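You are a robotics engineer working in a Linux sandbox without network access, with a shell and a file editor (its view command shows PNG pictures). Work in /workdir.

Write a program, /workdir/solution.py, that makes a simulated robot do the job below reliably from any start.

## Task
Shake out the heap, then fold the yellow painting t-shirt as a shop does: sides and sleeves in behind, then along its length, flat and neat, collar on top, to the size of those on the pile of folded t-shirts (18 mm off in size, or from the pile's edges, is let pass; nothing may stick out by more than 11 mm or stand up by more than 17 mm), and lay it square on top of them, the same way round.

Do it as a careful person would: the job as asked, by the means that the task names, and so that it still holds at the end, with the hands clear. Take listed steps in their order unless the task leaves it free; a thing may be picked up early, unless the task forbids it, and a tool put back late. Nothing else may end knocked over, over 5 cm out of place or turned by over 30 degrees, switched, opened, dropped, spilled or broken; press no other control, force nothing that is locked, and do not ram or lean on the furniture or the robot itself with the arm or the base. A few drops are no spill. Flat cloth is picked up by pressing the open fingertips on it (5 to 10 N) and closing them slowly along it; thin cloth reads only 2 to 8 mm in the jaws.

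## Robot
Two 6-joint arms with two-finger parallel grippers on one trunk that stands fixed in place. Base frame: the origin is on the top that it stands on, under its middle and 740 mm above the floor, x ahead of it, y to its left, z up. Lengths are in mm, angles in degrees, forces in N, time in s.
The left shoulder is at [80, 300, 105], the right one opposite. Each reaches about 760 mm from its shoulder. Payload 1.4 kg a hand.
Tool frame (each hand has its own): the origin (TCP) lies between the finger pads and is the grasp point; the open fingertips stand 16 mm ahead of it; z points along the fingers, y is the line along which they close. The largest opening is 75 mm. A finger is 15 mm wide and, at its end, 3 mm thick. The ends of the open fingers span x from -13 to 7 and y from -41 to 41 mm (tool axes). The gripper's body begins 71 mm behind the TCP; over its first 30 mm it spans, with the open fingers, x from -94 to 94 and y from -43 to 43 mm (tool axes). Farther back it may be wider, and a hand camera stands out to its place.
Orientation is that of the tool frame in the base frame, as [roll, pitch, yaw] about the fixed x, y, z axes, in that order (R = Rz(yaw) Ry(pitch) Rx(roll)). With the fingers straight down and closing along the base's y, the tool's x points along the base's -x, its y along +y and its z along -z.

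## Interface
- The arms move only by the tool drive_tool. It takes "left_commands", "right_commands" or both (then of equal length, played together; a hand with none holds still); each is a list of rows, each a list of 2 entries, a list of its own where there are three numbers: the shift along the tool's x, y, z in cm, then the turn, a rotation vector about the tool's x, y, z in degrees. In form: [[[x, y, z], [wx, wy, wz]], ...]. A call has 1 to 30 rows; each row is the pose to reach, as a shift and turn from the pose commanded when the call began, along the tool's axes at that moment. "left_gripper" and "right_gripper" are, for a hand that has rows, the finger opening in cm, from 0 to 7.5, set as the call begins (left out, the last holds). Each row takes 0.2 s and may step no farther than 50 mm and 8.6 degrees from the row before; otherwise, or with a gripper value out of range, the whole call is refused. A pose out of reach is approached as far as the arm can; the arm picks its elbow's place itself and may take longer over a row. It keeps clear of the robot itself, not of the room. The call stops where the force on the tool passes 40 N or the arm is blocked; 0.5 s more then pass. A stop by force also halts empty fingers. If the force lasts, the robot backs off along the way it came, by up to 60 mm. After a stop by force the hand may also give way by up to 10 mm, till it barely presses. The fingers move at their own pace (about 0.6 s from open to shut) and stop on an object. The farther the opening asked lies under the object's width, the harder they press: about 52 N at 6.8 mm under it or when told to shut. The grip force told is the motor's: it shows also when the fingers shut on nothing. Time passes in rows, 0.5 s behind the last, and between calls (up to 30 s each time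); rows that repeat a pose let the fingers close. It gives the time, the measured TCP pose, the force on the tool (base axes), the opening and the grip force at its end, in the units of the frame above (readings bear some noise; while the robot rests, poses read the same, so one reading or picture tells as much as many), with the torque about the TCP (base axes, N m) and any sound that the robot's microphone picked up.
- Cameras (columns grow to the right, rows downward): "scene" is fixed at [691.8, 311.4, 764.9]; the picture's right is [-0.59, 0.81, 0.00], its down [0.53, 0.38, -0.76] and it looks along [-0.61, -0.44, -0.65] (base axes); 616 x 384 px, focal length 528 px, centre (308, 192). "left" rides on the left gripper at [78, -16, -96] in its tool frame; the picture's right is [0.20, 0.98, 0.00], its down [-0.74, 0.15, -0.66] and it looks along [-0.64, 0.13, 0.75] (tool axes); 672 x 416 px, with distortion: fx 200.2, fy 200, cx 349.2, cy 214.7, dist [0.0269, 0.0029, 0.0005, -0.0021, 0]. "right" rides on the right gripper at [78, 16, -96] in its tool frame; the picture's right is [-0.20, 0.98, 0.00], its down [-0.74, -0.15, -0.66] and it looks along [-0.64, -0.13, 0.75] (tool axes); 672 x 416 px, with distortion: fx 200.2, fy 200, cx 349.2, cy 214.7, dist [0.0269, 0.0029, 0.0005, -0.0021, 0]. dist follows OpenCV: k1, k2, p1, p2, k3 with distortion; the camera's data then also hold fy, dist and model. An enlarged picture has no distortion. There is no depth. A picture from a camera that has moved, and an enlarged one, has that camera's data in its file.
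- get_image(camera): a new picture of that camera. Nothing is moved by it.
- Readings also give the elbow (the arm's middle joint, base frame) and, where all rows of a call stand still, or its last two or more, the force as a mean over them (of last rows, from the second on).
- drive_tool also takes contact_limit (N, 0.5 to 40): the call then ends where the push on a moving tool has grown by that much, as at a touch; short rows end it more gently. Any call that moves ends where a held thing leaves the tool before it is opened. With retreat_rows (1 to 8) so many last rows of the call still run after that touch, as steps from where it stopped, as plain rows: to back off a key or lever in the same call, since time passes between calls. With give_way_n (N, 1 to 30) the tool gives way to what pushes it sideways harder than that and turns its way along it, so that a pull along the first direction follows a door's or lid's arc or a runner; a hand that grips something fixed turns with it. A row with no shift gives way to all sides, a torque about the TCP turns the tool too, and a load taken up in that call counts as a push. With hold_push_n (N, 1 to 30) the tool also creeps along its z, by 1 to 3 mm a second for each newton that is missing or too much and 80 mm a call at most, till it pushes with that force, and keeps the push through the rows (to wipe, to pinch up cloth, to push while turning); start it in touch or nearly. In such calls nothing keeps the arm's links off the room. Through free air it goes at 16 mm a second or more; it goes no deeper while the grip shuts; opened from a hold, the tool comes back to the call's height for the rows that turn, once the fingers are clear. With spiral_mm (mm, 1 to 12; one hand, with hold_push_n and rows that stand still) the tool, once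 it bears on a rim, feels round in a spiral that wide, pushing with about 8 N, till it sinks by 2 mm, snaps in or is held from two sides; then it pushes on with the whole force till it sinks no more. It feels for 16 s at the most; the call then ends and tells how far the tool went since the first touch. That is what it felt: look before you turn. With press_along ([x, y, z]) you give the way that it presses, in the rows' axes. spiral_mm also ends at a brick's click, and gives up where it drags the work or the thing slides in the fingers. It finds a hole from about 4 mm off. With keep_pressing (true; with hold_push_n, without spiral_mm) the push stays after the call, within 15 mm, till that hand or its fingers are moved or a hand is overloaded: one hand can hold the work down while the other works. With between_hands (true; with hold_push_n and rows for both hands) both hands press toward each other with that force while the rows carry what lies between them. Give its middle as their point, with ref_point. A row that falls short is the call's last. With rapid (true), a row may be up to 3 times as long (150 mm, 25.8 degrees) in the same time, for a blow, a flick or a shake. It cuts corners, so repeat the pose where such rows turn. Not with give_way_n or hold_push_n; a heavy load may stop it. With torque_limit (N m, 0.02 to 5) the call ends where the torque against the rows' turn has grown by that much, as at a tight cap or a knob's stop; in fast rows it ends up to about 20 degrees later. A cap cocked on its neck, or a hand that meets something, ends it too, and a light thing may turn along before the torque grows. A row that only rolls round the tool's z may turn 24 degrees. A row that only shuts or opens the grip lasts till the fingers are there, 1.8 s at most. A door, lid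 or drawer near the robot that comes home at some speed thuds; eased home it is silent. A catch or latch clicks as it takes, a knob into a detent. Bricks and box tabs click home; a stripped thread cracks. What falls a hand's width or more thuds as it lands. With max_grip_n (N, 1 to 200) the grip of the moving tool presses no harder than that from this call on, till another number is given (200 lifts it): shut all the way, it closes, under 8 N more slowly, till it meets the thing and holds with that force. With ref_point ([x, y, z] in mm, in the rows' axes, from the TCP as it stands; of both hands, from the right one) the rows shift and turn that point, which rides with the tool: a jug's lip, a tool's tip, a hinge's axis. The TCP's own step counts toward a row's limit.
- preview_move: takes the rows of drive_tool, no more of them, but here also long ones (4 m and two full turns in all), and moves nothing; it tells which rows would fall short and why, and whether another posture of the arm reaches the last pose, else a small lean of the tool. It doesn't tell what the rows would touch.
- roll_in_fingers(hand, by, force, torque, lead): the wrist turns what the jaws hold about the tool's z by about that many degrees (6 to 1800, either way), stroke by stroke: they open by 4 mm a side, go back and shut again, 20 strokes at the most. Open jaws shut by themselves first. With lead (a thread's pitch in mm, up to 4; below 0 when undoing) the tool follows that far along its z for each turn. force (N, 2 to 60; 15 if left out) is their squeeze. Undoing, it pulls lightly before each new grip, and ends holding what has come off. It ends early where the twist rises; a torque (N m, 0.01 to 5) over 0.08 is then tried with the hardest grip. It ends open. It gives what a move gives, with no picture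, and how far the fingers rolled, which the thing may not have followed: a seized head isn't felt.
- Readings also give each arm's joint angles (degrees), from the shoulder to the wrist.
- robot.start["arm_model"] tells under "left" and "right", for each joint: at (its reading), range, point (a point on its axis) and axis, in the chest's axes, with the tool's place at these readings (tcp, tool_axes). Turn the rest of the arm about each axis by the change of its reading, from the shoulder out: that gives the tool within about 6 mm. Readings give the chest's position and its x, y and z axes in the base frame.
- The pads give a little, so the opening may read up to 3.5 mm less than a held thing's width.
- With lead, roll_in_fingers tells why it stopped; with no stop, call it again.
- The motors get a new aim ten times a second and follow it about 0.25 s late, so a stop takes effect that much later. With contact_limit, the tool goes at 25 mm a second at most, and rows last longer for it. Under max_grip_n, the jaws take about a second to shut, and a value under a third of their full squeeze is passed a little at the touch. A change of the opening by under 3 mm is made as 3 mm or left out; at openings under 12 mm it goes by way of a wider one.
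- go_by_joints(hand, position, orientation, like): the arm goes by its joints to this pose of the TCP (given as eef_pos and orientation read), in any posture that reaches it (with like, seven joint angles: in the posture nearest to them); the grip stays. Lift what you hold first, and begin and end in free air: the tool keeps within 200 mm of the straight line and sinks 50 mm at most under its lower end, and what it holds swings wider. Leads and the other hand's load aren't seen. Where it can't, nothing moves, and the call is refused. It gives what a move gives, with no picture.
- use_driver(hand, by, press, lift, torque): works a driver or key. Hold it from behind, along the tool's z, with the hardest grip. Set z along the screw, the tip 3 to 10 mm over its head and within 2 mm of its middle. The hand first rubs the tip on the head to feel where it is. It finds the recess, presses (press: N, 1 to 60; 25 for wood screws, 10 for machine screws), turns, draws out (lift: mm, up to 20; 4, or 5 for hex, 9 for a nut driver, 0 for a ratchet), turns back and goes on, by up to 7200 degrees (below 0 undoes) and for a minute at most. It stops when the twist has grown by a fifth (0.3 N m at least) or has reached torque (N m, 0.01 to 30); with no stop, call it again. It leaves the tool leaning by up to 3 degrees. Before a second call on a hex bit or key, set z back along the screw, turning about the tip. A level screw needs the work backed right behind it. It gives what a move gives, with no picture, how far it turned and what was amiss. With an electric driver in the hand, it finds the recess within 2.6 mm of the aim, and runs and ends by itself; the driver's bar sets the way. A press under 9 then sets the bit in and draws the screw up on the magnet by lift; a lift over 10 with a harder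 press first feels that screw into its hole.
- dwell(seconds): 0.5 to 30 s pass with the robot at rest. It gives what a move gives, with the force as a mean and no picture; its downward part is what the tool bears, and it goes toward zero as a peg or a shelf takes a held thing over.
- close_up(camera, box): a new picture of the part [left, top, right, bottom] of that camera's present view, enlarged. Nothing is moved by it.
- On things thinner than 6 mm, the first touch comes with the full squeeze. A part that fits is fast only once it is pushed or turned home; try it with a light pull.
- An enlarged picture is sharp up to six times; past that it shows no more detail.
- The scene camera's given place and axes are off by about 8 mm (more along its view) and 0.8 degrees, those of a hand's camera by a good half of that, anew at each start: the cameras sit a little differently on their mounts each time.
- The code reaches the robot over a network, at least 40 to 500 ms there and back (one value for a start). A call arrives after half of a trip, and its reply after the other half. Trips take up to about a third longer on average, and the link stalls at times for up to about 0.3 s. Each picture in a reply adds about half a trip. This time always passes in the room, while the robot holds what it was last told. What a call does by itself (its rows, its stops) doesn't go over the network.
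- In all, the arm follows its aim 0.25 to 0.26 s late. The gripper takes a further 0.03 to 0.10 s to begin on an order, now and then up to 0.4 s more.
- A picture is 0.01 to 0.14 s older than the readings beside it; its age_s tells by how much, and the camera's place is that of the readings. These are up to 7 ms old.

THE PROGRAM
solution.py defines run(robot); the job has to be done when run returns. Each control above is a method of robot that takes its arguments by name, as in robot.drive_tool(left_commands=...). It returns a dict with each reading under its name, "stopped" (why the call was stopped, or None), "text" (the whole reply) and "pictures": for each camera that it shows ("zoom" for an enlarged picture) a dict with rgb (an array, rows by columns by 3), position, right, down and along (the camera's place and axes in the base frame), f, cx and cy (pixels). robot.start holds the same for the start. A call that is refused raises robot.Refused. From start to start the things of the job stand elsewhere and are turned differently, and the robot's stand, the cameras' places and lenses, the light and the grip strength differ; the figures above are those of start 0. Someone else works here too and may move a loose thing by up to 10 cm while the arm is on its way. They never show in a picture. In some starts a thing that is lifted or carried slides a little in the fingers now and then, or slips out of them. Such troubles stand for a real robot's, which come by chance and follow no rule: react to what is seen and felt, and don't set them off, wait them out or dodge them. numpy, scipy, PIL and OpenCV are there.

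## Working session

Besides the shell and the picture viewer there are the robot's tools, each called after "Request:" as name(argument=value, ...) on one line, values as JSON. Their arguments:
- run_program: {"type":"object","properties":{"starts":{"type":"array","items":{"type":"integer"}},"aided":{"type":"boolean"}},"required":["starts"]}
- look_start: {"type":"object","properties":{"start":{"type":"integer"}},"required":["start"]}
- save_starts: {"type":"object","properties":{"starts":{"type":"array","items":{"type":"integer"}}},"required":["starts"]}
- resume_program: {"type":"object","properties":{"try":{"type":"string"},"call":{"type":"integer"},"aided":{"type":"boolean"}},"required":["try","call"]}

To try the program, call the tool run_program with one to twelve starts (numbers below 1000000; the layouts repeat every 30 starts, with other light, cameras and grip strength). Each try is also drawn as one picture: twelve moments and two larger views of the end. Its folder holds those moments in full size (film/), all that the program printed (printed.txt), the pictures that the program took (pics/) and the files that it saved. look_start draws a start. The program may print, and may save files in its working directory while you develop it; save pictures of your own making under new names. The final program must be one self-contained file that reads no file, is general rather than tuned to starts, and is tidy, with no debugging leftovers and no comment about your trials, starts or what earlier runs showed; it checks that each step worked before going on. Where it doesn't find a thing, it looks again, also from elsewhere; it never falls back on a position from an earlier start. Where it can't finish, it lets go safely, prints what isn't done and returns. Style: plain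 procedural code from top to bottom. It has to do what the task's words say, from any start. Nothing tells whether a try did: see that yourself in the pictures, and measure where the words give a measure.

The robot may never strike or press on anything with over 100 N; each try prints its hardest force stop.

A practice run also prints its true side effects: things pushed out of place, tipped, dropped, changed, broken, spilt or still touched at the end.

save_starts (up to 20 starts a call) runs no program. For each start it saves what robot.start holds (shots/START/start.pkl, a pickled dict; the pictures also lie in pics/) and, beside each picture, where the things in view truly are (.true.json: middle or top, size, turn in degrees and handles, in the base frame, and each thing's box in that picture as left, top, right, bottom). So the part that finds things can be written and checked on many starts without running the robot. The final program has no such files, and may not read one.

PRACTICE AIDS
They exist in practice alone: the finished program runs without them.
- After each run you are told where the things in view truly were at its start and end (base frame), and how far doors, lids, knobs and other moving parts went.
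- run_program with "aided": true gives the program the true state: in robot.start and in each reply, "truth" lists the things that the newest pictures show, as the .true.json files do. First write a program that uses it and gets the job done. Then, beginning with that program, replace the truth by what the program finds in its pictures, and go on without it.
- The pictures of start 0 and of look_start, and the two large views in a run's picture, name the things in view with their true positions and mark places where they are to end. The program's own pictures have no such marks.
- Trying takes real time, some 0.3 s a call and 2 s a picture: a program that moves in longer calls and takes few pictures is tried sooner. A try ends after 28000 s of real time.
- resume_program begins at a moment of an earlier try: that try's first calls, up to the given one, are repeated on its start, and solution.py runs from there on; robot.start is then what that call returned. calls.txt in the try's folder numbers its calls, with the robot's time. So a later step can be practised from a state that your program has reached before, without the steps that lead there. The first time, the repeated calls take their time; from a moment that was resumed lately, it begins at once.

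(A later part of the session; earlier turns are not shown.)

```bash
cd /workdir && cat tools/lib5.py tools/lib6.py
```

```text
# Half of the flat shirt, across and along from the middle of its hem, and its hem corners, cuffs and shoulders.
HALF = np.array([(0, 0), (172, 0), (172, 285), (222, 272), (268, 362), (176, 462), (58, 486), (0, 470)], np.float32)
MARKS = np.array([(172, 0), (-172, 0), (255, 335), (-255, 335), (176, 455), (-176, 455)], float)
# How near a hold by two of these marks (or by any other place, last) comes to a flat shirt.
WORTH = np.array([[0.0, 1.0, 0.5, 0.3, 0.5, 0.3, 0.15],
                  [1.0, 0.0, 0.3, 0.5, 0.3, 0.5, 0.15],
                  [0.5, 0.3, 0.0, 0.7, 0.0, 0.6, 0.2],
                  [0.3, 0.5, 0.7, 0.0, 0.6, 0.0, 0.2],
                  [0.5, 0.3, 0.0, 0.6, 0.0, 0.5, 0.15],
                  [0.3, 0.5, 0.6, 0.0, 0.5, 0.0, 0.15],
                  [0.15, 0.15, 0.2, 0.2, 0.15, 0.15, 0.05]])


def pattern(step, least, most):
    """Places on the flat shirt that lie between least and most from its edge."""
    shape = np.vstack([HALF, HALF[-2:0:-1] * np.float32([-1, 1])])
    grid = np.stack(np.meshgrid(np.arange(-270.0, 271, step), np.arange(0.0, 490, step)), -1).reshape(-1, 2)
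    return grid[[least <= cv2.pointPolygonTest(shape, tuple(p), True) < most for p in grid]]


def hung(points, a, b, span, depth):
    """Where places of the flat shirt come to lie, along and below the line of two grips, when it hangs by a and b."""
    e, length = unit(b - a), np.linalg.norm(b - a)
    along, below = (points - a) @ e, (points - a) @ [-e[1], e[0]]
    beyond = along - np.clip(along, 0, length)
    return np.c_[(along - beyond) * span / length + 0.4 * beyond, depth * np.sqrt(below ** 2 + 0.7 * beyond ** 2)]


def creases(rgb, mask):
    inner = cv2.erode(mask.astype(np.uint8), disc(4))
    return np.minimum(cv2.morphologyEx(np.log(rgb[..., 0] + np.float32(10)), cv2.MORPH_BLACKHAT, disc(3)), 0.3) * inner, inner.astype(np.float32)


def guess_marks(rgb, mask, corners, held):
    """Fits the hanging pattern to a shirt that was laid down from two grips: the likely places of its marks, with weights."""
    start, span = held["left"], np.linalg.norm(held["right"] - held["left"])
    e = unit(held["right"] - start)
    axes = np.array([e, np.sign((mask_points(mask).mean(0) - start) @ [e[1], -e[0]]) * np.array([e[1], -e[0]])])
    grid = np.float32(to_cell(start + np.stack(np.meshgrid(np.arange(-120, 720, 10), np.arange(-10, 550, 10)), -1) @ axes))
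    seen = cv2.remap(mask.astype(np.uint8), grid, None, cv2.INTER_NEAREST)
    seen[0] = 0
    dark, inner = (cv2.GaussianBlur(im, (0, 0), 5) for im in creases(rgb, mask))
    rough = cv2.remap(dark / (inner + 0.05), grid, None, cv2.INTER_LINEAR)
    rough = (rough - rough[seen > 0].mean()) / rough[seen > 0].std() * seen

    def draw(points):
        im = np.zeros(seen.shape, np.uint8)
        im[tuple(np.clip(np.int32(np.round((points + [120, 10]) / 10)), 0, [83, 55]).T[::-1])] = 1
        return cv2.morphologyEx(im, cv2.MORPH_CLOSE, np.ones((3, 3), np.uint8)) > 0

    def distance(im):
        return np.minimum(cv2.distanceTransform(np.uint8(im == 0), cv2.DIST_L2, 3), 6)
    cloth, spots, outside = pattern(10, 2, 999), pattern(27, 4, 40), distance(seen)
    sleeve = np.abs(cloth[:, 0]) > 176
    costs, places = [], []
    for a in spots[spots[:, 0] >= 0]:
        for b in spots[np.abs(np.linalg.norm(spots - a, axis=1) - span) < 62]:
            for depth in (0.7, 0.8, 0.9):
                points, marks = hung(cloth, a, b, span, depth), start + hung(MARKS, a, b, span, depth) @ axes
                body, upper = draw(points[~sleeve]), draw(points[sleeve | (cloth[:, 1] > 330)])
                costs.append(2.5 * outside[body & ~upper].sum() + (outside - 1.2 * rough)[upper].sum() + 1.35 * distance(body | upper)[seen > 0].sum()
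                             + 1.9 * np.minimum(np.linalg.norm(marks[:2, None] - corners, axis=2).min(1), 70).sum()
                             + 0.4 * abs(np.linalg.norm(b - a) - span) + 870 * depth)
                places.append(marks)
    if not costs:
        return np.zeros((0, 6, 2)), np.zeros(0)
    best = np.argsort(costs)[:150]
    weights = np.exp((min(costs) - np.array(costs)[best]) / 100)
    return np.array(places)[best], weights / weights.sum()


def bend_between(edge, a, b):
    """How far the shorter stretch of the outline between two of its places strays from a straight line."""
    i, j = (np.argmin(np.linalg.norm(edge - p, axis=1)) for p in (a, b))
    stretch = min(np.split(np.roll(edge, -i, 0), [(j - i) % len(edge)]), key=len)
    return np.ptp(np.vstack([stretch, a, b]) @ way(heading(b - a) + 90))


def promising_pairs(rgb, mask, held, repeat):
    """Pairs of the outline's corners, the best to lift by first: (corner, corner, chance that they are the hem's).

    The pair that was held last counts only by the share repeat."""
    edge = even(outline(mask))
    corners = edge[corner_indices(edge, 9, 35)]
    hull = cv2.approxPolyDP(cv2.convexHull(edge.astype(np.float32)), 12, True)[:, 0]
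    corners = np.array(list(corners) + [p for p in hull if not any(np.linalg.norm(p - c) < 40 for c in corners)], float)
    gaps = np.linalg.norm(corners[:, None] - corners, axis=2)
    worth, hem = 0.2 * gaps / 500, 0 * gaps
    if len(held) == 2:
        places, weights = guess_marks(rgb, mask, corners, held)
        away = np.linalg.norm(places[:, None] - corners[:, None], axis=3)
        near = np.exp(-(away / 75) ** 2 - (away - away.min(1, keepdims=True)) / 25)
        share = np.concatenate([near, np.full(near.shape[:2] + (1,), 0.12)], 2)
        share /= share.sum(2, keepdims=True)
        worth = 0.3 * worth + np.einsum("k,kia,ab,kjb->ij", weights, share, WORTH, share, optimize=True)
        hem = np.einsum("k,ki,kj->ij", weights, share[..., 0], share[..., 1])
        hem = hem + hem.T
    again = np.array([any(np.linalg.norm(c - p) < 70 for p in held.values()) for c in corners])
    bulk = np.sum(np.linalg.norm(mask_points(mask) - corners[:, None], axis=2) < 50, 1) * CELL ** 2
    sharp = np.clip(1.5 - bulk / 3500, 0.4, 1)
    worth = (worth - hem) * np.outer(sharp, sharp)
    pairs = []
    for i, j in zip(*np.nonzero(np.triu(gaps > 215))):
        a, b, both_again = corners[i], corners[j], again[i] and again[j]
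        straight = abs(gaps[i, j] - 330) < 50 and like_hem(mask, a, b)
        odds = (hem[i, j] + 0.03) ** 1.26 * np.exp(6.1 + 2.3 * straight + 1.3 * both_again - max(gaps[i, j] - 350, 0) / 9
                                                   - min(bend_between(edge, a, b), 100) / 28 - max(bulk[i], bulk[j]) / 740)
        chance = odds / (1 + odds)
        pairs.append(((worth[i, j] * (1 - chance) + chance) * (repeat if both_again else 1), a, b, chance))
    return [pair[1:] for pair in sorted(pairs, key=lambda pair: -pair[0])]


# ---------------------------------------------------------------- shaking out

def shake_by_one(mask):
    """Shakes the shirt out by a place that stands far out from its middle and was not held last."""
    edge = outline(mask)
    score = np.linalg.norm(edge - mask_points(mask).mean(0), axis=1)
    for held in S["held"].values():
        score -= 1000 * (np.linalg.norm(edge - held, axis=1) < 80)
    for k in np.argsort(-score)[::5]:
        p, jaw = grip_at(mask, edge[k], 24 + 12 * (S["misses"] % 4))
        for h in (HANDS if p[1] > -40 else HANDS[::-1]):
            R = jaws_along(h, p, jaw)
            if can_pinch(h, p, R) is not None:
                stand_aside(other(h))
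                if pinch({h: (p, R)}, width=46):
                    S["misses"] = 0
                    hang_out(h)
                else:
                    S["misses"] += 1
                    let_go([h])
                return


def corner_toward(mask, p, direction, reach):
    """Of the outline near p, the place that stands out farthest in that direction."""
    edge = even(outline(mask))
    return edge[np.argmax(edge @ unit(direction) - 10 * np.maximum(np.linalg.norm(edge - p, axis=1) - reach, 0))]


def grips_on(mask, a, b, hem_chance, either=True):
    """Grips at two corners, the first for the left hand unless either hand may take it."""
    orders = [(a, b)] if not either else [(a, b), (b, a)] if a[1] > b[1] else [(b, a), (a, b)]
    for left, right in orders:
        grips = (hem_chance > 0.3 and hem_grips(mask, left, right)) or two_grips(mask, left, right)
        if grips:
            return grips
    return None


def shift_for(mask, a, b, either):
    """The shortest slide after which the hands can take two corners together: (hand, where to press, shift)."""
    inner, y = mask_points(cv2.erode(mask.astype(np.uint8), disc(12))), mask_points(mask)[:, 1]
    shifts = sorted((np.array([dx, dy]) for dx in (0, -35, -70) for dy in (0, -45, 45, -90, 90, -135, 135, -180, 180)), key=np.linalg.norm)
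    for shift in shifts[1:] if len(inner) else []:
        if (shift[1] > 0 and y.max() + shift[1] > S["pile_edge"] - 15) or (shift[1] < 0 and y.min() + shift[1] < -420):
            continue
        if two_grips(mask, a, b, shift) or (either and two_grips(mask, b, a, shift)):
            shift = shift + 20 * unit(shift)
            for p in inner[np.argsort(np.linalg.norm(inner - (a + b) / 2 - 150 * unit(shift), axis=1))[:3000:150]]:
                h = "left" if p[1] + shift[1] / 2 > 0 else "right"
                if all(can_pinch(h, q, jaws_along(h, p + shift, 0)) is not None for q in (p, p + shift)):
                    return h, p, shift
    return None


def take_pair(mask, a, b, hem_chance, either=True):
    """Grips at two corners, if need be after sliding the shirt to where the hands have room; gives its outline as well."""
    for attempt in range(3):
        grips = grips_on(mask, a, b, hem_chance, either)
        plan = not grips and attempt < 2 and shift_for(mask, a, b, either)
        if not plan:
            return mask, grips
        h, p, shift = plan
        log("shift", p.round(), shift.round())  #dev
        stand_aside(other(h))
        slide(h, p, shift)
        S["held"] = {hand: place + shift for hand, place in S["held"].items()}
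        middle = (a + b) / 2
        outward = unit(middle - mask_points(mask).mean(0))
        mask = look()[1]
        a, b = (corner_toward(mask, c + shift, outward + unit(c - middle), 60) for c in (a, b))


def flaw_of(rgb, mask, frame):
    """How far the shirt is from lying flat with both sleeves out; under 1 it is fit to be folded."""
    u, v = in_frame(cells(), frame)
    halves = [np.ptp(u[mask & (np.abs(v - at) < 5)]) / 2 for at in (60, 120, 180, 220)]
    sleeves = [(s * u[mask & (v > 230)]).max() - frame[2] for s in (1, -1)]
    short = min(458, 572 - frame[0][0]) - v[mask].max()
    dark, inner = creases(rgb, mask)
    rough = 100 * np.mean(dark[(inner > 0) & (np.abs(u) < 140) & (v > 40) & (v < 400)] > 0.07)
    flaws = [(174 - min(halves)) / 12, (max(halves[:3]) - 176) / 10, 1.1 * (min(sleeves) < 22), short / 13, rough / 1.1, abs(heading(frame[1][1])) / 10]
    log("flaws", np.int32(halves), np.int32(sleeves), "x0", round(frame[0][0]), round(v[mask].max()), round(rough, 1), round(heading(frame[1][1])), np.round(flaws, 1))  #dev
    return max(flaws)


def cuffs(mask, frame):
    edge = even(outline(mask))
    u, v = in_frame(edge, frame)
    return [edge[np.argmax(side * u + 0.35 * v - 1000 * ((v < 250) | (edge[:, 0] > 535)))] for side in (1, -1)]


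def flatten(laid):
    """Shakes the shirt out until it lies flat on its front, its hem toward the robot; gives its outline and frame."""
    tries = 0
    while time_used() < 1:
        S["name"] = laid  #dev
        for poses in (OVERVIEW, CLOSE, LEFTWARD):
            rgb, mask = look(poses)
            if area(mask) > 5000:
                break
        else:
            return None
        grips, hem_chance, by = None, 0, "corners"
        frame = shirt_frame(mask, S["held"]["left"], S["held"]["right"]) if laid == "in" else None
        if frame and 145 < frame[2] < 182 and in_frame(mask_points(mask), frame)[1].max() > 340:
            tries = 0
            log("paint", paint_area(rgb, mask))  #dev
            if paint_area(rgb, mask) > 120:
                # Hung by one side and then by the hem, it comes to lie on its other face.
                corner, by = corner_toward(mask, S["held"]["left"], frame[1][0] - frame[1][1], 60), "side"
                places = [frame[0] + [frame[2] + 10, at] @ frame[1] for at in (340, 370, 300, 260)]
                for place in places:
                    grips = grips or two_grips(mask, corner, place)
                if not grips:
                    mask, grips = take_pair(mask, corner, places[0], 0, False)
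            elif flaw_of(rgb, mask, frame) < 1 + 0.15 * S["polished"]:
                return mask, frame
            else:
                S["polished"] += 1
                (mask, grips), by = take_pair(mask, *cuffs(mask, frame), 0), "top"
        elif laid == "side":
            far, hem_chance = S["held"]["left"], 1
            mask, grips = take_pair(mask, corner_toward(mask, far - [290, 0], [-1, 0.8], 110), corner_toward(mask, far, [1, 1], 60), 1, False)
        elif laid == "top":
            points, hem_chance = mask_points(mask), 0.6
            mask, grips = take_pair(mask, *[corner_toward(mask, points.mean(0), [-1, 0.7 * s], 400) for s in (1, -1)], hem_chance)
        elif area(mask) > 30000:
            for n, (a, b, hem_chance) in enumerate(promising_pairs(rgb, mask, S["held"], 0.6 if tries < 4 else 0.2)[:12]):
                if n == 0 and tries > (9 if hem_chance > 0.3 else 6):
                    break
                if n == 0 and len(S["held"]) == 2:
                    mask, grips = take_pair(mask, a, b, hem_chance)
                else:
                    grips = grips_on(mask, a, b, hem_chance)
                if grips:
                    break
        tries += 1
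        if not grips:
            shake_by_one(mask)
            laid, tries = "one", 0
            continue
        log("grips", round(hem_chance, 2), {h: (np.int32(g[0]).tolist(), round(g[1])) for h, g in grips.items()})  #dev
        result = spread_out(grips, hem_chance, by)
        if result != "missed":
            laid = by if result == "out" else result
    return None
```

```bash
cd /workdir && cat tools/lib7.py
```

```text
# ---------------------------------------------------------------- folding

HEM_X = 62
FOLDED = np.array([105, 120])  # half the size that a shirt of this pattern folds to
RED_SHRINKS, YELLOW_GROWS = 5, 4  # how blur and shade shift the edges of the two colours in the pictures of the pile


def turn_over(h, p, jaw, shift):
    """Pinches the cloth's edge at p and turns it over in an arc that ends shift farther on."""
    yaw = hand_yaw(h, p + shift / 2, jaw)
    start = upright(h, p, yaw)
    if not pinch({h: (p, start)}, width=34):
        let_go([h])
        return False
    onward, radius = unit(shift), np.linalg.norm(shift) / 2
    end = easy_lean(h, np.r_[p + shift, 16], yaw, -25 * onward)
    arc = [{h: (np.r_[p + shift * (1 - np.cos(a)) / 2, 16 * a / np.pi + 0.75 * radius * np.sin(a)], between((p, start), (p, end), a / np.pi)[1])}
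           for a in np.linspace(0, np.pi, 9)[1:]]
    arrived = move(*arc, step=25, swing=7, tag="arc")
    if not arrived:
        let_go([h])
        return True
    still([h], 1, grip=24, tag="open")
    move({h: (np.r_[p + shift + 28 * onward, 22], end)}, {h: (np.r_[p + shift + 40 * onward, 90], end)}, step=35, tag="off")
    return True


def flip_in(h, frame, out, at, fold, rise=0):
    """Turns the edge that lies at (out, at) inward over a fold that far from the shirt's middle."""
    origin, (across, along) = frame[:2]
    outward = across if h == "left" else -across
    stand_aside(other(h))
    for bite in (6, 13, 20):
        log("flip", h, "out", round(out), "at", round(at), "fold", round(fold), "bite", bite)  #dev
        if turn_over(h, origin + (out - bite) * outward + at * along, heading(across), 2 * (fold - out + bite) * outward + rise * along):
            return True
    return False


def centre_line(mask, frame):
    """The frame from the hem along the middle of the waist, the cuffs and the collar, and the length up to the collar's points."""
    edge = even(outline(mask), 2)
    u, v = in_frame(edge, frame)
    hem, middle = np.median(v[(np.abs(u) < 60) & (v < 200)]), 0
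    for _ in range(2):
        collar = [np.argmax(v - 1000 * (np.abs(u - middle - s * 58) > 42)) for s in (1, -1)]
        middle = u[collar].mean()
    at = [hem + 80, hem + 220, hem + 350, v[collar].mean()]
    sides = np.array([[side_at(u, v, s, place, reach) for s in (1, -1)] for place, reach in zip(at, (6, 6, 80))])
    middles = np.r_[sides @ [0.5, -0.5] * (sides.sum(1) < [228, 290, 999]), middle]
    slope, offset = np.polyfit(at, middles, 1)
    return frame[0] + [offset + slope * hem, hem] @ frame[1], axes_along(heading(frame[1][1] + slope * frame[1][0])), at[-1] - hem


def fold_body(mask, frame, half_width):
    """Turns in the body's sides and draws the shirt clear of the table's edge; gives the new outline and frame, and whether it went well."""
    u, v = in_frame(even(outline(mask), 2), frame)
    for h, s in zip(HANDS, (1, -1)):
        flip_in(h, frame, side_at(u, v, s, 55), 55, half_width - 10, -8)
    origin, axes = frame[:2]
    h = "right" if origin[1] > -20 else "left"
    stand_aside(other(h))
    slide(h, origin + 70 * axes[1], (HEM_X - origin[0]) * axes[1])
    for attempt in range(2):
        S["name"] = "body"  #dev
        mask = look(z=8)[1]
        frame = centre_line(mask, frame)
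        u, v = in_frame(even(outline(mask), 2), frame)
        out = {h: (side_at(u, v, s, 65, 65), s) for h, s in zip(HANDS, (1, -1))}
        sprung = [h for h in HANDS if out[h][0] > half_width + 14]
        log("body", np.int32(frame[0]), round(heading(frame[1][1])), "len", round(frame[2]), [[round(side_at(u, v, s, at)) for at in range(10, 260, 40)] for s in (1, -1)], sprung)  #dev
        if frame[2] < 445 - 3 * S["polished"] or (sprung and attempt):
            return mask, frame, False
        if not sprung:
            return mask, frame, True
        for h in sprung:
            at = np.clip(v[np.argmax(out[h][1] * u - 1000 * (v > 110))], 35, 90)
            flip_in(h, frame, side_at(u, v, out[h][1], at), at, half_width - 12)


def fold_sleeves(mask, frame, half_width):
    """Turns in both sleeves, the second so as to make up the width; gives the new outline."""
    fold = half_width
    for h, s in zip(HANDS, (1, -1)):
        for attempt in range(2):
            edge = even(outline(mask), 2)
            u, v = in_frame(edge, frame)
            k = np.argmax(np.where((v > 250) & (v < 430) & (edge[:, 0] < 532), s * u + 0.2 * (v - 330), -999))
            if s * u[k] < 150:
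                break
            flip_in(h, frame, s * u[k], v[k], fold + 1, np.clip(385 - v[k], 15, 40))
            S["name"] = "sleeve" if h == "left" else "sides"  #dev
            mask = look(OVERVIEW if h == "left" else CLOSE, 13)[1]
        u, v = in_frame(even(outline(mask), 2), frame)
        reached = [side_at(u, v, s, at) for at in range(240, 421, 30)]
        log("sleeve", h, round(fold), np.int32(reached))  #dev
        fold = np.clip(2 * half_width - np.mean(reached), half_width - 7, half_width + 7)
    return mask


def standing_out(mask, box):
    """How far the outline stands out over the box's sides and over its ends."""
    return np.abs(in_frame(outline(mask), box)).max(1) - box[2]


def upper_box(mask, frame):
    """The box round that half of the narrowed shirt which comes to lie on top."""
    return fit_box(mask & (in_frame(cells(), frame)[1] > 205))


def shoulder_grips(mask, box):
    centre, axes, half = box
    u, v = in_frame(even(outline(mask), 2), box)
    at = min(half[1] - 45, 525 - centre[0])
    grips = {h: (centre + [s * (side_at(u, v, s, at) - 8), at] @ axes, heading(axes[0])) for h, s in zip(HANDS, (1, -1))}
    return grips if hand_turns(grips) else None


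def fold_length(mask, box, wanted):
    """Takes the narrowed shirt by its shoulders, draws it up and away, and lays the collar end back over the hem."""
    centre, (across, along), half = box
    u, v = in_frame(even(outline(mask), 2), box)
    hem = np.median(v[(np.abs(u) < 60) & (v < -150)])
    length, apart = half[1] - hem, np.clip(half[0] - 17, 78, 92)
    lower = hem + np.arange(30, 241, 30)
    slope, offset = np.polyfit(lower, [(side_at(u, v, 1, at) - side_at(u, v, -1, at)) / 2 for at in lower], 1)

    def hands(x, z, lean, run=(1, 0)):
        """Both hands on the shoulders, leaning apart so that they have room; run is the way that the cloth runs into them.

        Once the shoulders are lifted, the hands keep to the middle line of the half that stays on the table."""
        lifted = 1 - max(run[0], 0)
        start, (side, ahead) = centre + lifted * offset * across, axes_along(heading(along + lifted * slope * across))
        middle = start + (x - start[0]) / ahead[0] * ahead
        return {h: (np.r_[middle + s * apart * side + s * skew * run[0] * ahead, z + s * skew * run[1]],
                    leaning(heading(ahead) - 90 * s, lean * ahead - 26 * s * side)) for h, s in zip(HANDS, (1, -1))}
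    for bite in (10, 18, 26):
        left, right = (max(side_at(v, u, 1, s * (half[0] - 12), 5), side_at(v, u, 1, s * (apart - 10), 5) - 16) - bite for s in (1, -1))
        held, skew = (left + right) / 2, (left - right) / 2
        x = (centre + held * along)[0]
        if len(pinch({h: (p[:2], R) for h, (p, R) in hands(x, 0, 0).items()}, 2, 40)) == 2:
            break
        let_go(HANDS)
    else:
        return False
    top, reach, held = 222, 585, held - hem
    end = reach + top - 121 + 2 * (length - held - wanted)
    log("length", round(length), "held", round(held), "skew", round(skew), "end", round(end), "lower", round(offset), round(np.degrees(slope), 1))  #dev
    ok = move(hands(x + 3, 40, 8), hands(reach - 15, 130, 20, (0.5, 0.8)), hands(reach, top, 28, (0, 1)), step=28, hold=1, tag="raise")
    ok = ok and move(hands(end + top - 15, top, 28, (0, 1)), hands(end + 0.65 * top, 0.8 * top, 28, (-0.4, 0.9)),
                     hands(end + 0.3 * top, 0.45 * top, 28, (-0.9, 0.4)), hands(end + 15, 55, 28, (-1, 0)), hands(end, 28, 28, (-1, 0)), step=28, tag="over")
    if not ok:
        let_go(HANDS)
        return False
    still(HANDS, 1, grip=24, tag="open")
    move(hands(end - 28, 30, 25), hands(end - 32, 100, 15), step=35, tag="off")
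    return True


# ---------------------------------------------------------------- the pile

def photo_from(place, points, weights):
    """A picture from the left hand with its camera at that place, turned so as to see the points as well as it can."""
    pic = S["mount"]
    angles = np.stack(np.meshgrid(np.arange(-20, 61, 10), np.arange(114, 155, 8), np.arange(-130, -59, 10)), -1).reshape(-1, 3)
    R = Rot.from_euler("ZYZ", angles, degrees=True).as_matrix()
    q, margin = ik("left", place - R @ pic["position"], R)
    u, v = project(pic, (points - place) @ R + pic["position"])
    hidden = cv2.dilate(np.pad(pic["blocked"][1:-1, 1:-1], 1, constant_values=True).astype(np.uint8), disc(12))
    seen = hidden[np.clip(v, 0, 415).astype(int), np.clip(u, 0, 671).astype(int)] == 0
    score = (seen - np.hypot(u - pic["cx"], v - pic["cy"]) / 1500) @ weights / weights.sum() - 10 * (margin < 5) - 10 * (np.abs(q[:, 0] + 20) > 50)
    swing_to({"left": q[np.argmax(score)]}, grip=75, hold=2, tag="pile")
    return photo("left")


def pile_photos(box):
    """Two pictures from right above opposite corners of the pile, so that each of its sides is seen edge-on."""
    centre, axes, half = box
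    steps = np.stack(np.meshgrid(*[np.linspace(-1, 1, 7)] * 2), -1).reshape(-1, 2)
    points = np.c_[centre + (steps * (half + 20)) @ axes, np.full(len(steps), PILE_TOP)]
    places = [centre + s * (half - 5) @ axes for s in (-1, 1)]
    while base_distance("left", places[0]) < 195:
        places[0] = places[0] + 5 * axes[1]
    return [photo_from(np.r_[p, 400], points, 0.25 + ((s * steps).max(1) > 0.6)) for p, s in zip(places, (-1, 1))]


def footprint(pics, is_it, z):
    """The outline of a thing of one colour whose underside lies at that height."""
    yes, no = np.zeros(SHAPE, bool), np.zeros(SHAPE, bool)
    for pic in pics:
        rgb, free = plan_view(pic, z)
        own = fill(cv2.morphologyEx(np.uint8(is_it(rgb.astype(float)) & free), cv2.MORPH_CLOSE, disc(2)))
        yes, no = yes | own, no | (free & ~own)
    mask = fill(yes & ~no)
    if not mask.any():
        return mask
    hull = cv2.fillConvexPoly(np.zeros(SHAPE, np.uint8), cv2.convexHull(np.int32(np.argwhere(mask)[:, ::-1])), 1)
    return fill((hull > 0) & ~no)


def corner_reach(mask, box):
    """How far the outline reaches, across and along, near each of the box's corners."""
    u, v = in_frame(even(outline(mask), 2), box)
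    return np.array([(side_at(u, v, su, sv * (box[2][1] - 48), 14), side_at(v, u, sv, su * (box[2][0] - 45), 14)) for su, sv in CORNERS])


CORNERS = np.array([(1, 1), (-1, 1), (1, -1), (-1, -1)])


def find_pile():
    """Measures the top shirt of the pile, first where it was seen last, else all over the table's left half."""
    stand_aside("right")
    boxes = [S["pile"]] if "pile" in S else []
    boxes += [(np.array([340., y]), axes_along(0), np.array([110., 120])) for y in (400, 560, 250)]
    for attempt in range(6):
        if not boxes:
            break
        box = boxes.pop(0)
        pics = pile_photos(box)
        mask = footprint(pics, is_red, PILE_TOP - 12)
        if area(mask) < 8000:
            continue
        found = fit_box(mask)
        dev_pile(pics, found)  #dev
        if np.linalg.norm(found[0] - box[0]) < 30 and area(mask) > 35000:
            S.update(pile=found, pile_seen_from=box, pile_reach=corner_reach(mask, found) + RED_SHRINKS)
            S["half"] = (found[2] + RED_SHRINKS + 2 * FOLDED) / 3
            S["pile_edge"] = found[0][1] - found[2] @ np.abs(found[1][:, 1])
            return True
        boxes.insert(0, (found[0], found[1], box[2]))
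    return False


# ---------------------------------------------------------------- laying it on the pile

GRIP_AT = -42  # the folded shirt is carried by its sides, this far along from its middle


def skew_of(h):
    """How far from square the hand comes at the shirt's side, so that over the pile the arms have room and reach."""
    angle = heading(S["pile"][1][1])
    return np.clip(25 - angle, 10, 35) if h == "left" else np.clip(6 - 1.2 * angle, -15, 30)


def edge_hold(h, p, outward, lean):
    """The hand with its jaws round an edge, leaning outward by lean, or as near to that as its arm can at p."""
    for s in np.linspace(0, 1, 21):
        if h == "left":
            back, tilt = way(heading(outward) + skew_of(h)), lean * (1 - s)
        else:
            back, tilt = way(heading(outward) + skew_of(h) - 40 * s), lean + min(1.5 * s, 1) * (86 - lean)
        R = leaning(heading(back) + (90 if h == "right" else -90), -tilt * back)
        if ik(h, p - TIP * R[:, 2], tool_error(h, joints(h)).T @ R)[1] > 8:
            break
    return R


def scoop(mask, box):
    """Slips one finger of each hand under a side of the folded shirt and shuts the jaws on all its layers."""
    centre, axes, _ = box
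    u, v = in_frame(even(outline(mask), 2), box)
    floor, lean, width, depth = dict.fromkeys(HANDS, 0), 55, 42, 35

    def at(out, z, opening=width):
        stations = {}
        for h, s in zip(HANDS, (1, -1)):
            lower_tip = np.r_[centre + [s * (side_at(u, v, s, GRIP_AT, 15) + out), GRIP_AT] @ axes, z + floor[h]]
            R = edge_hold(h, lower_tip, s * axes[0], lean)
            stations[h] = (lower_tip + (opening / 2 + 2) * R[:, 1] * np.sign(R[2, 1]), R)
        return stations
    if not swing_to(at(14, 70), grip=width, hold=1, tag="over"):
        return False
    make_up_for_drift(HANDS)
    snap("over", box)  #dev
    step_through(*[at(14, z) for z in (30, 10, 3, -2, -5)], tag="feel")
    floor = {h: fingertips(h)[2] - at(0, 0)[h][0][2] for h in HANDS}
    log("floor", floor)  #dev
    step_through(at(14, 4), *[at(out, 3) for out in np.linspace(6, -depth, 6)], tag="scoop")
    snap("scooped", box)  #dev
    step_through(*[at(-depth, 1, opening) for opening in np.linspace(width, 12, 6)[1:]], grip=0, max_grip_n=45, tag="shut")
    if all(holds(h) for h in HANDS):
        return True
    step_through(at(-depth, 4), at(14, 6), at(14, 70), grip=width, tag="back")
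    return False


def carry(box):
    """Lifts the folded shirt over the pile and lays it down there, from its fold toward its collar."""
    centre, axes, _ = S["pile"]
    places = {h: in_frame(fingertips(h), box) for h in HANDS}
    log("carry", {h: p.round().tolist() for h, p in places.items()}, "size", 2 * box[2].round())  #dev

    def at(share, z, beyond, back=0):
        frame = axes_along(heading(box[1][1]) + share * (heading(axes[1]) - heading(box[1][1])))
        middle = box[0] + share * (centre - box[0])
        stations = {}
        for h, s, lean in zip(HANDS, (1, -1), (55, 55 + 13 * share)):
            p = middle + (places[h] + [3 * s, beyond]) @ frame + back * way(heading(s * frame[0]) + skew_of(h))
            R = edge_hold(h, np.r_[p, z], s * frame[0], lean)
            # The flatter a hand lies, the sooner its thick lower finger would rest on the pile.
            stations[h] = (np.r_[p, max(z, min(z, 68) + 1.1 * (np.degrees(np.arccos(min(-R[2, 2], 1))) - 67))], R)
        return stations
    far = 105
    while far > 65 and base_distance("right", at(1, 198, far)["right"][0]) > 766:
        far -= 5
    legs = [([at(0, 60, 0), at(0.05, 130, 10), at(0.2, 198, 30)], 28),
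            ([at(share, 198, 30 + (far - 30) * share) for share in np.linspace(0.3, 1, 8)], 30),
            ([at(1, 176, far), at(1, 155, 68), at(1, 125, 36)], 15),
            ([at(1, 95, 14), at(1, 70, 3), at(1, 56, 0)], 15)]
    for stations, step in legs:
        move(*stations, step=step, tag="carry")
        snap("carry", S["pile"])  #dev
        if not all(holds(h) for h in HANDS):
            return False
        make_up_for_drift(HANDS)
    log("placed", {h: (in_frame(fingertips(h), S["pile"]) - places[h]).round().tolist() for h in HANDS}, "far", far)  #dev
    step_through(at(1, 61, 0), at(1, 65, 0), grip=26, tag="open")
    move(at(1, 69, 0, 13), at(1, 82, 0, 40), at(1, 135, 0, 55), step=25, tag="off")
    stand_aside("right")
    return True


def look_on_pile():
    """The outline of the shirt on the pile, and by how much it reaches past the pile near each corner."""
    pics = pile_photos(S["pile_seen_from"])
    mask = footprint(pics, is_yellow, PILE_TOP + 6)
    with_pile = footprint(pics, lambda rgb: is_yellow(rgb) | is_red(rgb), PILE_TOP)
    expected = np.all(np.abs(in_frame(cells(), S["pile"])) < S["pile"][2][:, None, None] + 22, 0)
    pile_moved = area(with_pile & ~expected & (cv2.dilate(np.uint8(mask), disc(5)) == 0)) > 1000
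    log("beside", area(with_pile & ~expected & (cv2.dilate(np.uint8(mask), disc(5)) == 0)))  #dev
    errors = np.full((4, 2), -999) if pile_moved or area(mask) < 5000 else corner_reach(mask, S["pile"]) - YELLOW_GROWS - S["pile_reach"]
    dev_on_pile(pics, mask, errors)  #dev
    return mask, errors


def draw_out(mask, errors):
    """Draws the shirt's fold out to the pile's far edge at each corner where it lies short of it."""
    centre, axes, _ = S["pile"]
    u, v = in_frame(even(outline(mask), 2), S["pile"])
    for side, short in zip((1, -1), -errors[:2, 1]):
        if short > 10:
            p = centre + [side * 62, side_at(v, u, 1, side * 62, 14) - 14] @ axes
            R = jaws_along("left", p, heading(axes[1]))
            log("draw", side, short)  #dev
            if pinch({"left": (p, R)}, 3, 34):
                step_through(*[{"left": (np.r_[p + share * (short + 2) * axes[1], PILE_TOP + 10], R)} for share in (0, 0.35, 0.7, 1, 1)], tag="draw")
            let_go(["left"], 26)


def pat(box):
    """Presses the folded shirt down along its fold, over its sleeves and at its shoulders."""
    centre, axes, half = box
    places = [(-1, 1), (0, 1), (1, 1), (1, 0.4), (0, 0.3), (-1, 0.4), (-1, -0.2), (0, -0.2), (1, -0.3), (0.8, -0.9), (-0.8, -0.9)]
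    stations = []
    for p in centre + (places * (half - [42, 24])) @ axes:
        R = jaws_along("left", p, heading(axes[0]))
        if not stations:
            swing_to({"left": (np.r_[p, PILE_TOP + 85], R)}, grip=40, tag="over")
        stations = [{"left": (np.r_[p, PILE_TOP + z], R)} for z in (58, 58, 28, 12, 5, 3, 3, 22, 58)]
        step_through(*stations, tag="pat")
        tr()  #dev


def misfit_on_pile():
    """Pats the shirt flat and gives how far it then is from lying square and neat on the pile; under 1 is fine."""
    S["name"] = "laid"  #dev
    mask, errors = look_on_pile()
    if np.abs(errors).max() < 45 and errors[:2, 1].min() < -10:
        draw_out(mask, errors)
        S["name"] = "drawn"  #dev
        mask, errors = look_on_pile()
    if np.abs(errors).max() < 32:
        pat(fit_box(mask))
        S["name"] = "patted"  #dev
        mask, errors = look_on_pile()
    if np.abs(errors).max() >= 32:
        return np.inf
    box = fit_box(mask)
    edges = np.sort([errors[::2, 0], errors[1::2, 0], errors[:2, 1], errors[2:, 1]]) @ [0.25, 0.75]
    size = 2 * (box[2] - YELLOW_GROWS - S["half"])
    log("FIT edges", edges.round(), "size", size.round(), "out", standing_out(mask, box).round())  #dev
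    return max(np.abs(edges).max() / 15, np.abs(errors).max() / 22, np.abs(size).max() / 15, standing_out(mask, box).max() / 12)


def take_off():
    """Takes the shirt off the pile again by a shoulder and lays it out on the table."""
    stand_aside("right")
    inner = mask_points(cv2.erode(np.uint8(look_on_pile()[0]), disc(17)))
    if len(inner):
        p = inner[np.argmin(np.linalg.norm(inner - S["pile"][0] + S["pile"][2] @ S["pile"][1], axis=1))]
        R = jaws_along("left", p, 0)
        for z in (4, 0):
            if pinch({"left": (p, R)}, z):
                move({"left": (np.r_[p, 300], R)}, tag="up")
                hang_out("left")
                return
            let_go(["left"])


# ---------------------------------------------------------------- the job

def lay_anew(grips):
    """Shakes the folds out again by grips on the shirt's top, and tells how it then lies."""
    laid = spread_out(grips, 0, "top") if grips else "heap"
    return "top" if laid == "out" else laid


def fold(mask, frame, leeway):
    """Folds the flat shirt; tells how it then lies, "folded" if all went well."""
    half = S["half"]
    mask, frame, ok = fold_body(mask, frame, half[0])
    if not ok:
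        S["polished"] += 1
        return lay_anew(take_pair(mask, *cuffs(mask, frame), 0)[1])
    mask = fold_sleeves(mask, frame, half[0] - 4)
    box = upper_box(mask, frame)
    log("STRIP", np.int32(box[0]), round(heading(box[1][1])), np.int32(2 * box[2]), standing_out(mask, box).round())  #dev
    if abs(2 * box[2][0] + 8 - 2 * half[0]) > 19 * leeway or standing_out(mask, box)[0] > 28 * leeway:
        return lay_anew(shoulder_grips(mask, box))
    return "folded" if fold_length(mask, box, 2 * half[1] - 1) else "heap"


def lay_on_pile(leeway):
    """Checks the folded shirt and carries it onto the pile; tells whether it got there."""
    if not find_pile():
        return False
    for attempt in range(3):
        S["name"] = "length"  #dev
        rgb, mask = look(CLOSE, 15)
        box = fit_box(mask)
        log("PACKET", np.int32(box[0]), round(heading(box[1][1])), np.int32(2 * box[2]), standing_out(mask, box).round(), paint_area(rgb, mask))  #dev
        log("   ends", (corner_reach(mask, box)[::2, 0] + corner_reach(mask, box)[1::2, 0]).round())  #dev
        if 2 * np.abs(box[2] - S["half"]).max() > 19 * leeway or standing_out(mask, box).max() > 15 * leeway:
            return False
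        if scoop(mask, box):
            return carry(box)
    return False


def put_down():
    """Lays whatever the hands still hold out on the table and lets go."""
    settle(HANDS)
    holding = [h for h in HANDS if holds(h) and S["last"][h + "_finger_force"] > 5]
    if holding:
        let_go([other(holding[0])])
        hang_out(holding[0])
    else:
        let_go(HANDS)


def run(robot):
    begin(robot)
    set_up_cameras()
    if not find_pile():
        print("Not done: the pile of folded t-shirts was not found.")
        return
    laid, undone = "heap", "the t-shirt is not yet folded and on the pile"
    while undone and time_used() < 1:
        try:
            flat = flatten(laid)
            if not flat:
                break
            leeway = 1 + 0.35 * time_used()
            leeway = 1.25  #dev
            laid = fold(*flat, leeway)
            if laid != "folded":
                continue
            laid, S["held"], S["polished"] = "heap", {}, 0
            if not lay_on_pile(leeway):
                put_down()
                continue
            misfit = misfit_on_pile()
            log("RESULT", misfit, S["last"]["clock"])  #dev
            if misfit < leeway:
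                undone = None
            elif time_used() > 0.87:
                undone = "the t-shirt lies on the pile, but not as neat and square as asked"
                break
            else:
                take_off()
                laid = "one"
        except (robot.Refused, ValueError, TypeError, IndexError):
            import traceback  #dev
            log(traceback.format_exc())  #dev
            put_down()
            laid = "heap"
    print(f"Not done: {undone}." if undone else "Done: the t-shirt lies folded on the pile.")
    log("END", undone, S["last"]["clock"], time.strftime("%X"))  #dev
```

```bash
cd /workdir && cat tools/dev.py; ls; ls tries 2>/dev/null | tail -3; cat tools/brief.py; cat /tmp/sub.py
```

```text
import time, pickle, os


def log(*a):
    with open("log.txt", "a") as f:
        print(*a, file=f)


def start_no():
    return int(os.getcwd().split("start")[-1].split("_")[0])


def dev_begin(robot):
    S.update(t0=time.time(), name="x")
    if "arm_model" not in robot.start:
        robot.start["arm_model"] = pickle.load(open("/workdir/shots/%d/start.pkl" % (start_no() % 30), "rb"))["arm_model"]


def show(tag=""):
    r = S["last"]
    s = "%s t=%.1f/%.0f" % (tag, r["clock"], time.time() - S["t0"])
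    for h in HANDS:
        p, R = pose(h)
        if np.abs(p - S.get("p" + h, 0)).max() > .8 or abs(r[h + "_opening"] - S.get("o" + h, 0)) > .8:
            s += " | %s %s e%s/%.0f tilt%.0f F%s o%.1f g%.0f" % (h[0], p.round().astype(int), (S["cmd"][h][0] - p).round().astype(int), np.degrees(np.linalg.norm(rotvec(S["cmd"][h][1].T @ R))), np.degrees(np.arccos(-R[2, 2])), np.round(r[h + "_ft_force"]).astype(int), r[h + "_opening"], r[h + "_finger_force"])
        S["p" + h], S["o" + h] = p, r[h + "_opening"]
    s += " c%.0f" % clearance({h: joints(h) for h in HANDS})
    log(s, "STOP " + str(r["stopped"]) if r["stopped"] else "")
    extra = [l for l in r["text"].splitlines() if not l.startswith(("stops so far", "left_", "right_", "left joints", "right joints", "clock", "chest", "truth"))]
    if extra:
        log("     NOTE", " ".join(extra)[:300])


def truth(name="yellow"):
    t = [x for x in S["last"].get("truth") or [] if name in x["name"]]
    return t[0] if t else None


def tr():
    t = truth()
    if t is not None:
        log("   T", np.int32(t["own_corners"]).tolist(), np.int32(t["neck"]).tolist(), t["lies_open"], t["top_z"])


def keep(name, thing):
    S["n"] = S.get("n", 0) + 1
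    pickle.dump(thing, open("%02d_%s.pkl" % (S["n"], name), "wb"))


def zoom_at(pic, box, z=15):
    h = pic["cam"]
    x, y = np.meshgrid(box[:2], box[2:])
    u, v = project(pic, np.c_[x.ravel(), y.ravel(), [z] * 4])
    rect = [int(max(u.min(), 0)), int(max(v.min(), 0)), int(min(u.max(), 672)), int(min(v.max(), 416))]
    return correct(h, prepare(h, S["robot"].close_up(camera=h, box=rect)["pictures"]["zoom"]), False)


def dev_look(pics, z):
    name = S["name"]
    rgb, mask = merge(pics, z)
    keep(name, (pics, S["last"].get("truth"), dict(S["held"])))
    if name in ("sides", "length") and hasattr(S["robot"], "__dict__") and not S.get("dry"):
        box = (50, 580, -190, 110) if name == "sides" else (180, 520, -200, 120)
        pickle.dump(([zoom_at(p, box) for p in pics], box, z, pics), open("%02d_st_%s.pkl" % (S["n"], name), "wb"))
    cv2.imwrite("%02d_%s.png" % (S["n"], name), rgb[20:350, 150:550, ::-1])
    log("VIEW", S["n"], name, "area %.2f" % (area(mask) / 175000), "t", S["last"]["clock"])
    tr()


def dev_pile(pics, box):
    t = truth("red")
    keep("pile", (pics, S["last"].get("truth"), box))
    log("PILE", box[0].round(), round(heading(box[1][1]), 1), 2 * box[2].round(1), "true", t and (t["centre"], t["yaw"] - 90))


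def dev_on_pile(pics, mask, errors):
    keep(S["name"], (pics, S["last"].get("truth"), S["pile"], S["pile_reach"]))
    c = S["pile"][0]
    rgb, free = plan_view(pics[0], 58)
    box = (c + (CORNERS[[0, 1, 3, 2]] * S["pile"][2]) @ S["pile"][1])
    cv2.polylines(rgb, [np.int32(np.round(to_cell(box)))], True, (0, 0, 255), 1)
    if area(mask) > 5000:
        cv2.polylines(rgb, [np.int32(to_cell(outline(mask)))], True, (255, 255, 255), 1)
        b = fit_box(mask)
        log("ONPILE", S["name"], np.int32(errors).tolist(), "size", np.int32(2 * b[2]), "off", np.int32(in_frame(b[0], S["pile"])), round(heading(b[1][1]) - heading(S["pile"][1][1]), 1), "out", standing_out(mask, b).round())
    cv2.imwrite("%02d_%s.png" % (S["n"], S["name"]), cv2.getRectSubPix(rgb[..., ::-1].copy(), (220, 181), tuple(map(float, to_cell(c)))))
    tr()
    t, r = truth(), truth("red")
    if t and r:
        log("   TC", np.int32(in_frame(np.array(t["corners"]), (np.array(r["centre"][:2]), axes_along(r["yaw"] - 90))).T).tolist(), "red", r["centre"], r["yaw"] - 90, "top", t["top_z"])


def snap(name, box):
    if not S.get("dry"):
        pics = [photo(h) for h in HANDS]
        S["k"] = S.get("k", 0) + 1
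        cv2.imwrite("snap%d_%s.jpg" % (S["k"], name), np.hstack([p["rgb"] for p in pics])[..., ::-1])
        pickle.dump((pics, S["last"].get("truth"), box, {h: fingertips(h) for h in HANDS}), open("snap%d_%s.pk" % (S["k"], name), "wb"))
mk.sh
pics
runs
shots
solution.py
start0
tools
view
import sys,glob,re
for d in sorted(glob.glob('/workdir/runs/%s_start*'%sys.argv[1]),key=lambda d:int(d.split('start')[1])):
    if sys.argv[2:] and d.split('start')[1] not in sys.argv[2:]: continue
    o=[]
    for l in open(d+'/log.txt'):
        w=l.split()
        if not w: continue
        if w[0]=='VIEW': o.append('| %s:%s %s'%(w[1],w[2],w[4][1:]) + (' @%d'%float(w[6]) if w[2] in('in','length') else ''))
        elif w[0]=='grips': o.append('h'+w[1])
        elif w[0]=='half': o.append('w'+w[1])
        elif w[0]=='shift': o.append('SH')
        elif w[0]=='paint' and float(w[1])>120: o.append('PAINT')
        elif w[0]=='flaws': o.append('f'+re.sub(r'\s+',' ',l[l.rindex('['):].strip()).replace('[ ','['))
        elif w[0] in('STRIP','PACKET'): o.append(w[0]+re.sub(r'\s+',' ',' '.join(re.findall(r'\[[^\]]*\]',l)[1:])))
        elif w[0]=='RESULT': o.append('RESULT %.2f @%d'%(float(w[1]),float(w[2])))
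        elif 'STOP' in l: o.append('STOP(%s)'%w[0])
        elif w[0]=='Traceback': o.append('TRACE')
    print('==',d.split('start')[1],' '.join(o))
def sub(p,pairs):
    s=open(p).read()
    for a,b in pairs:
        assert s.count(a)==1,(p,a,s.count(a))
        s=s.replace(a,b)
    open(p,'w').write(s)
```

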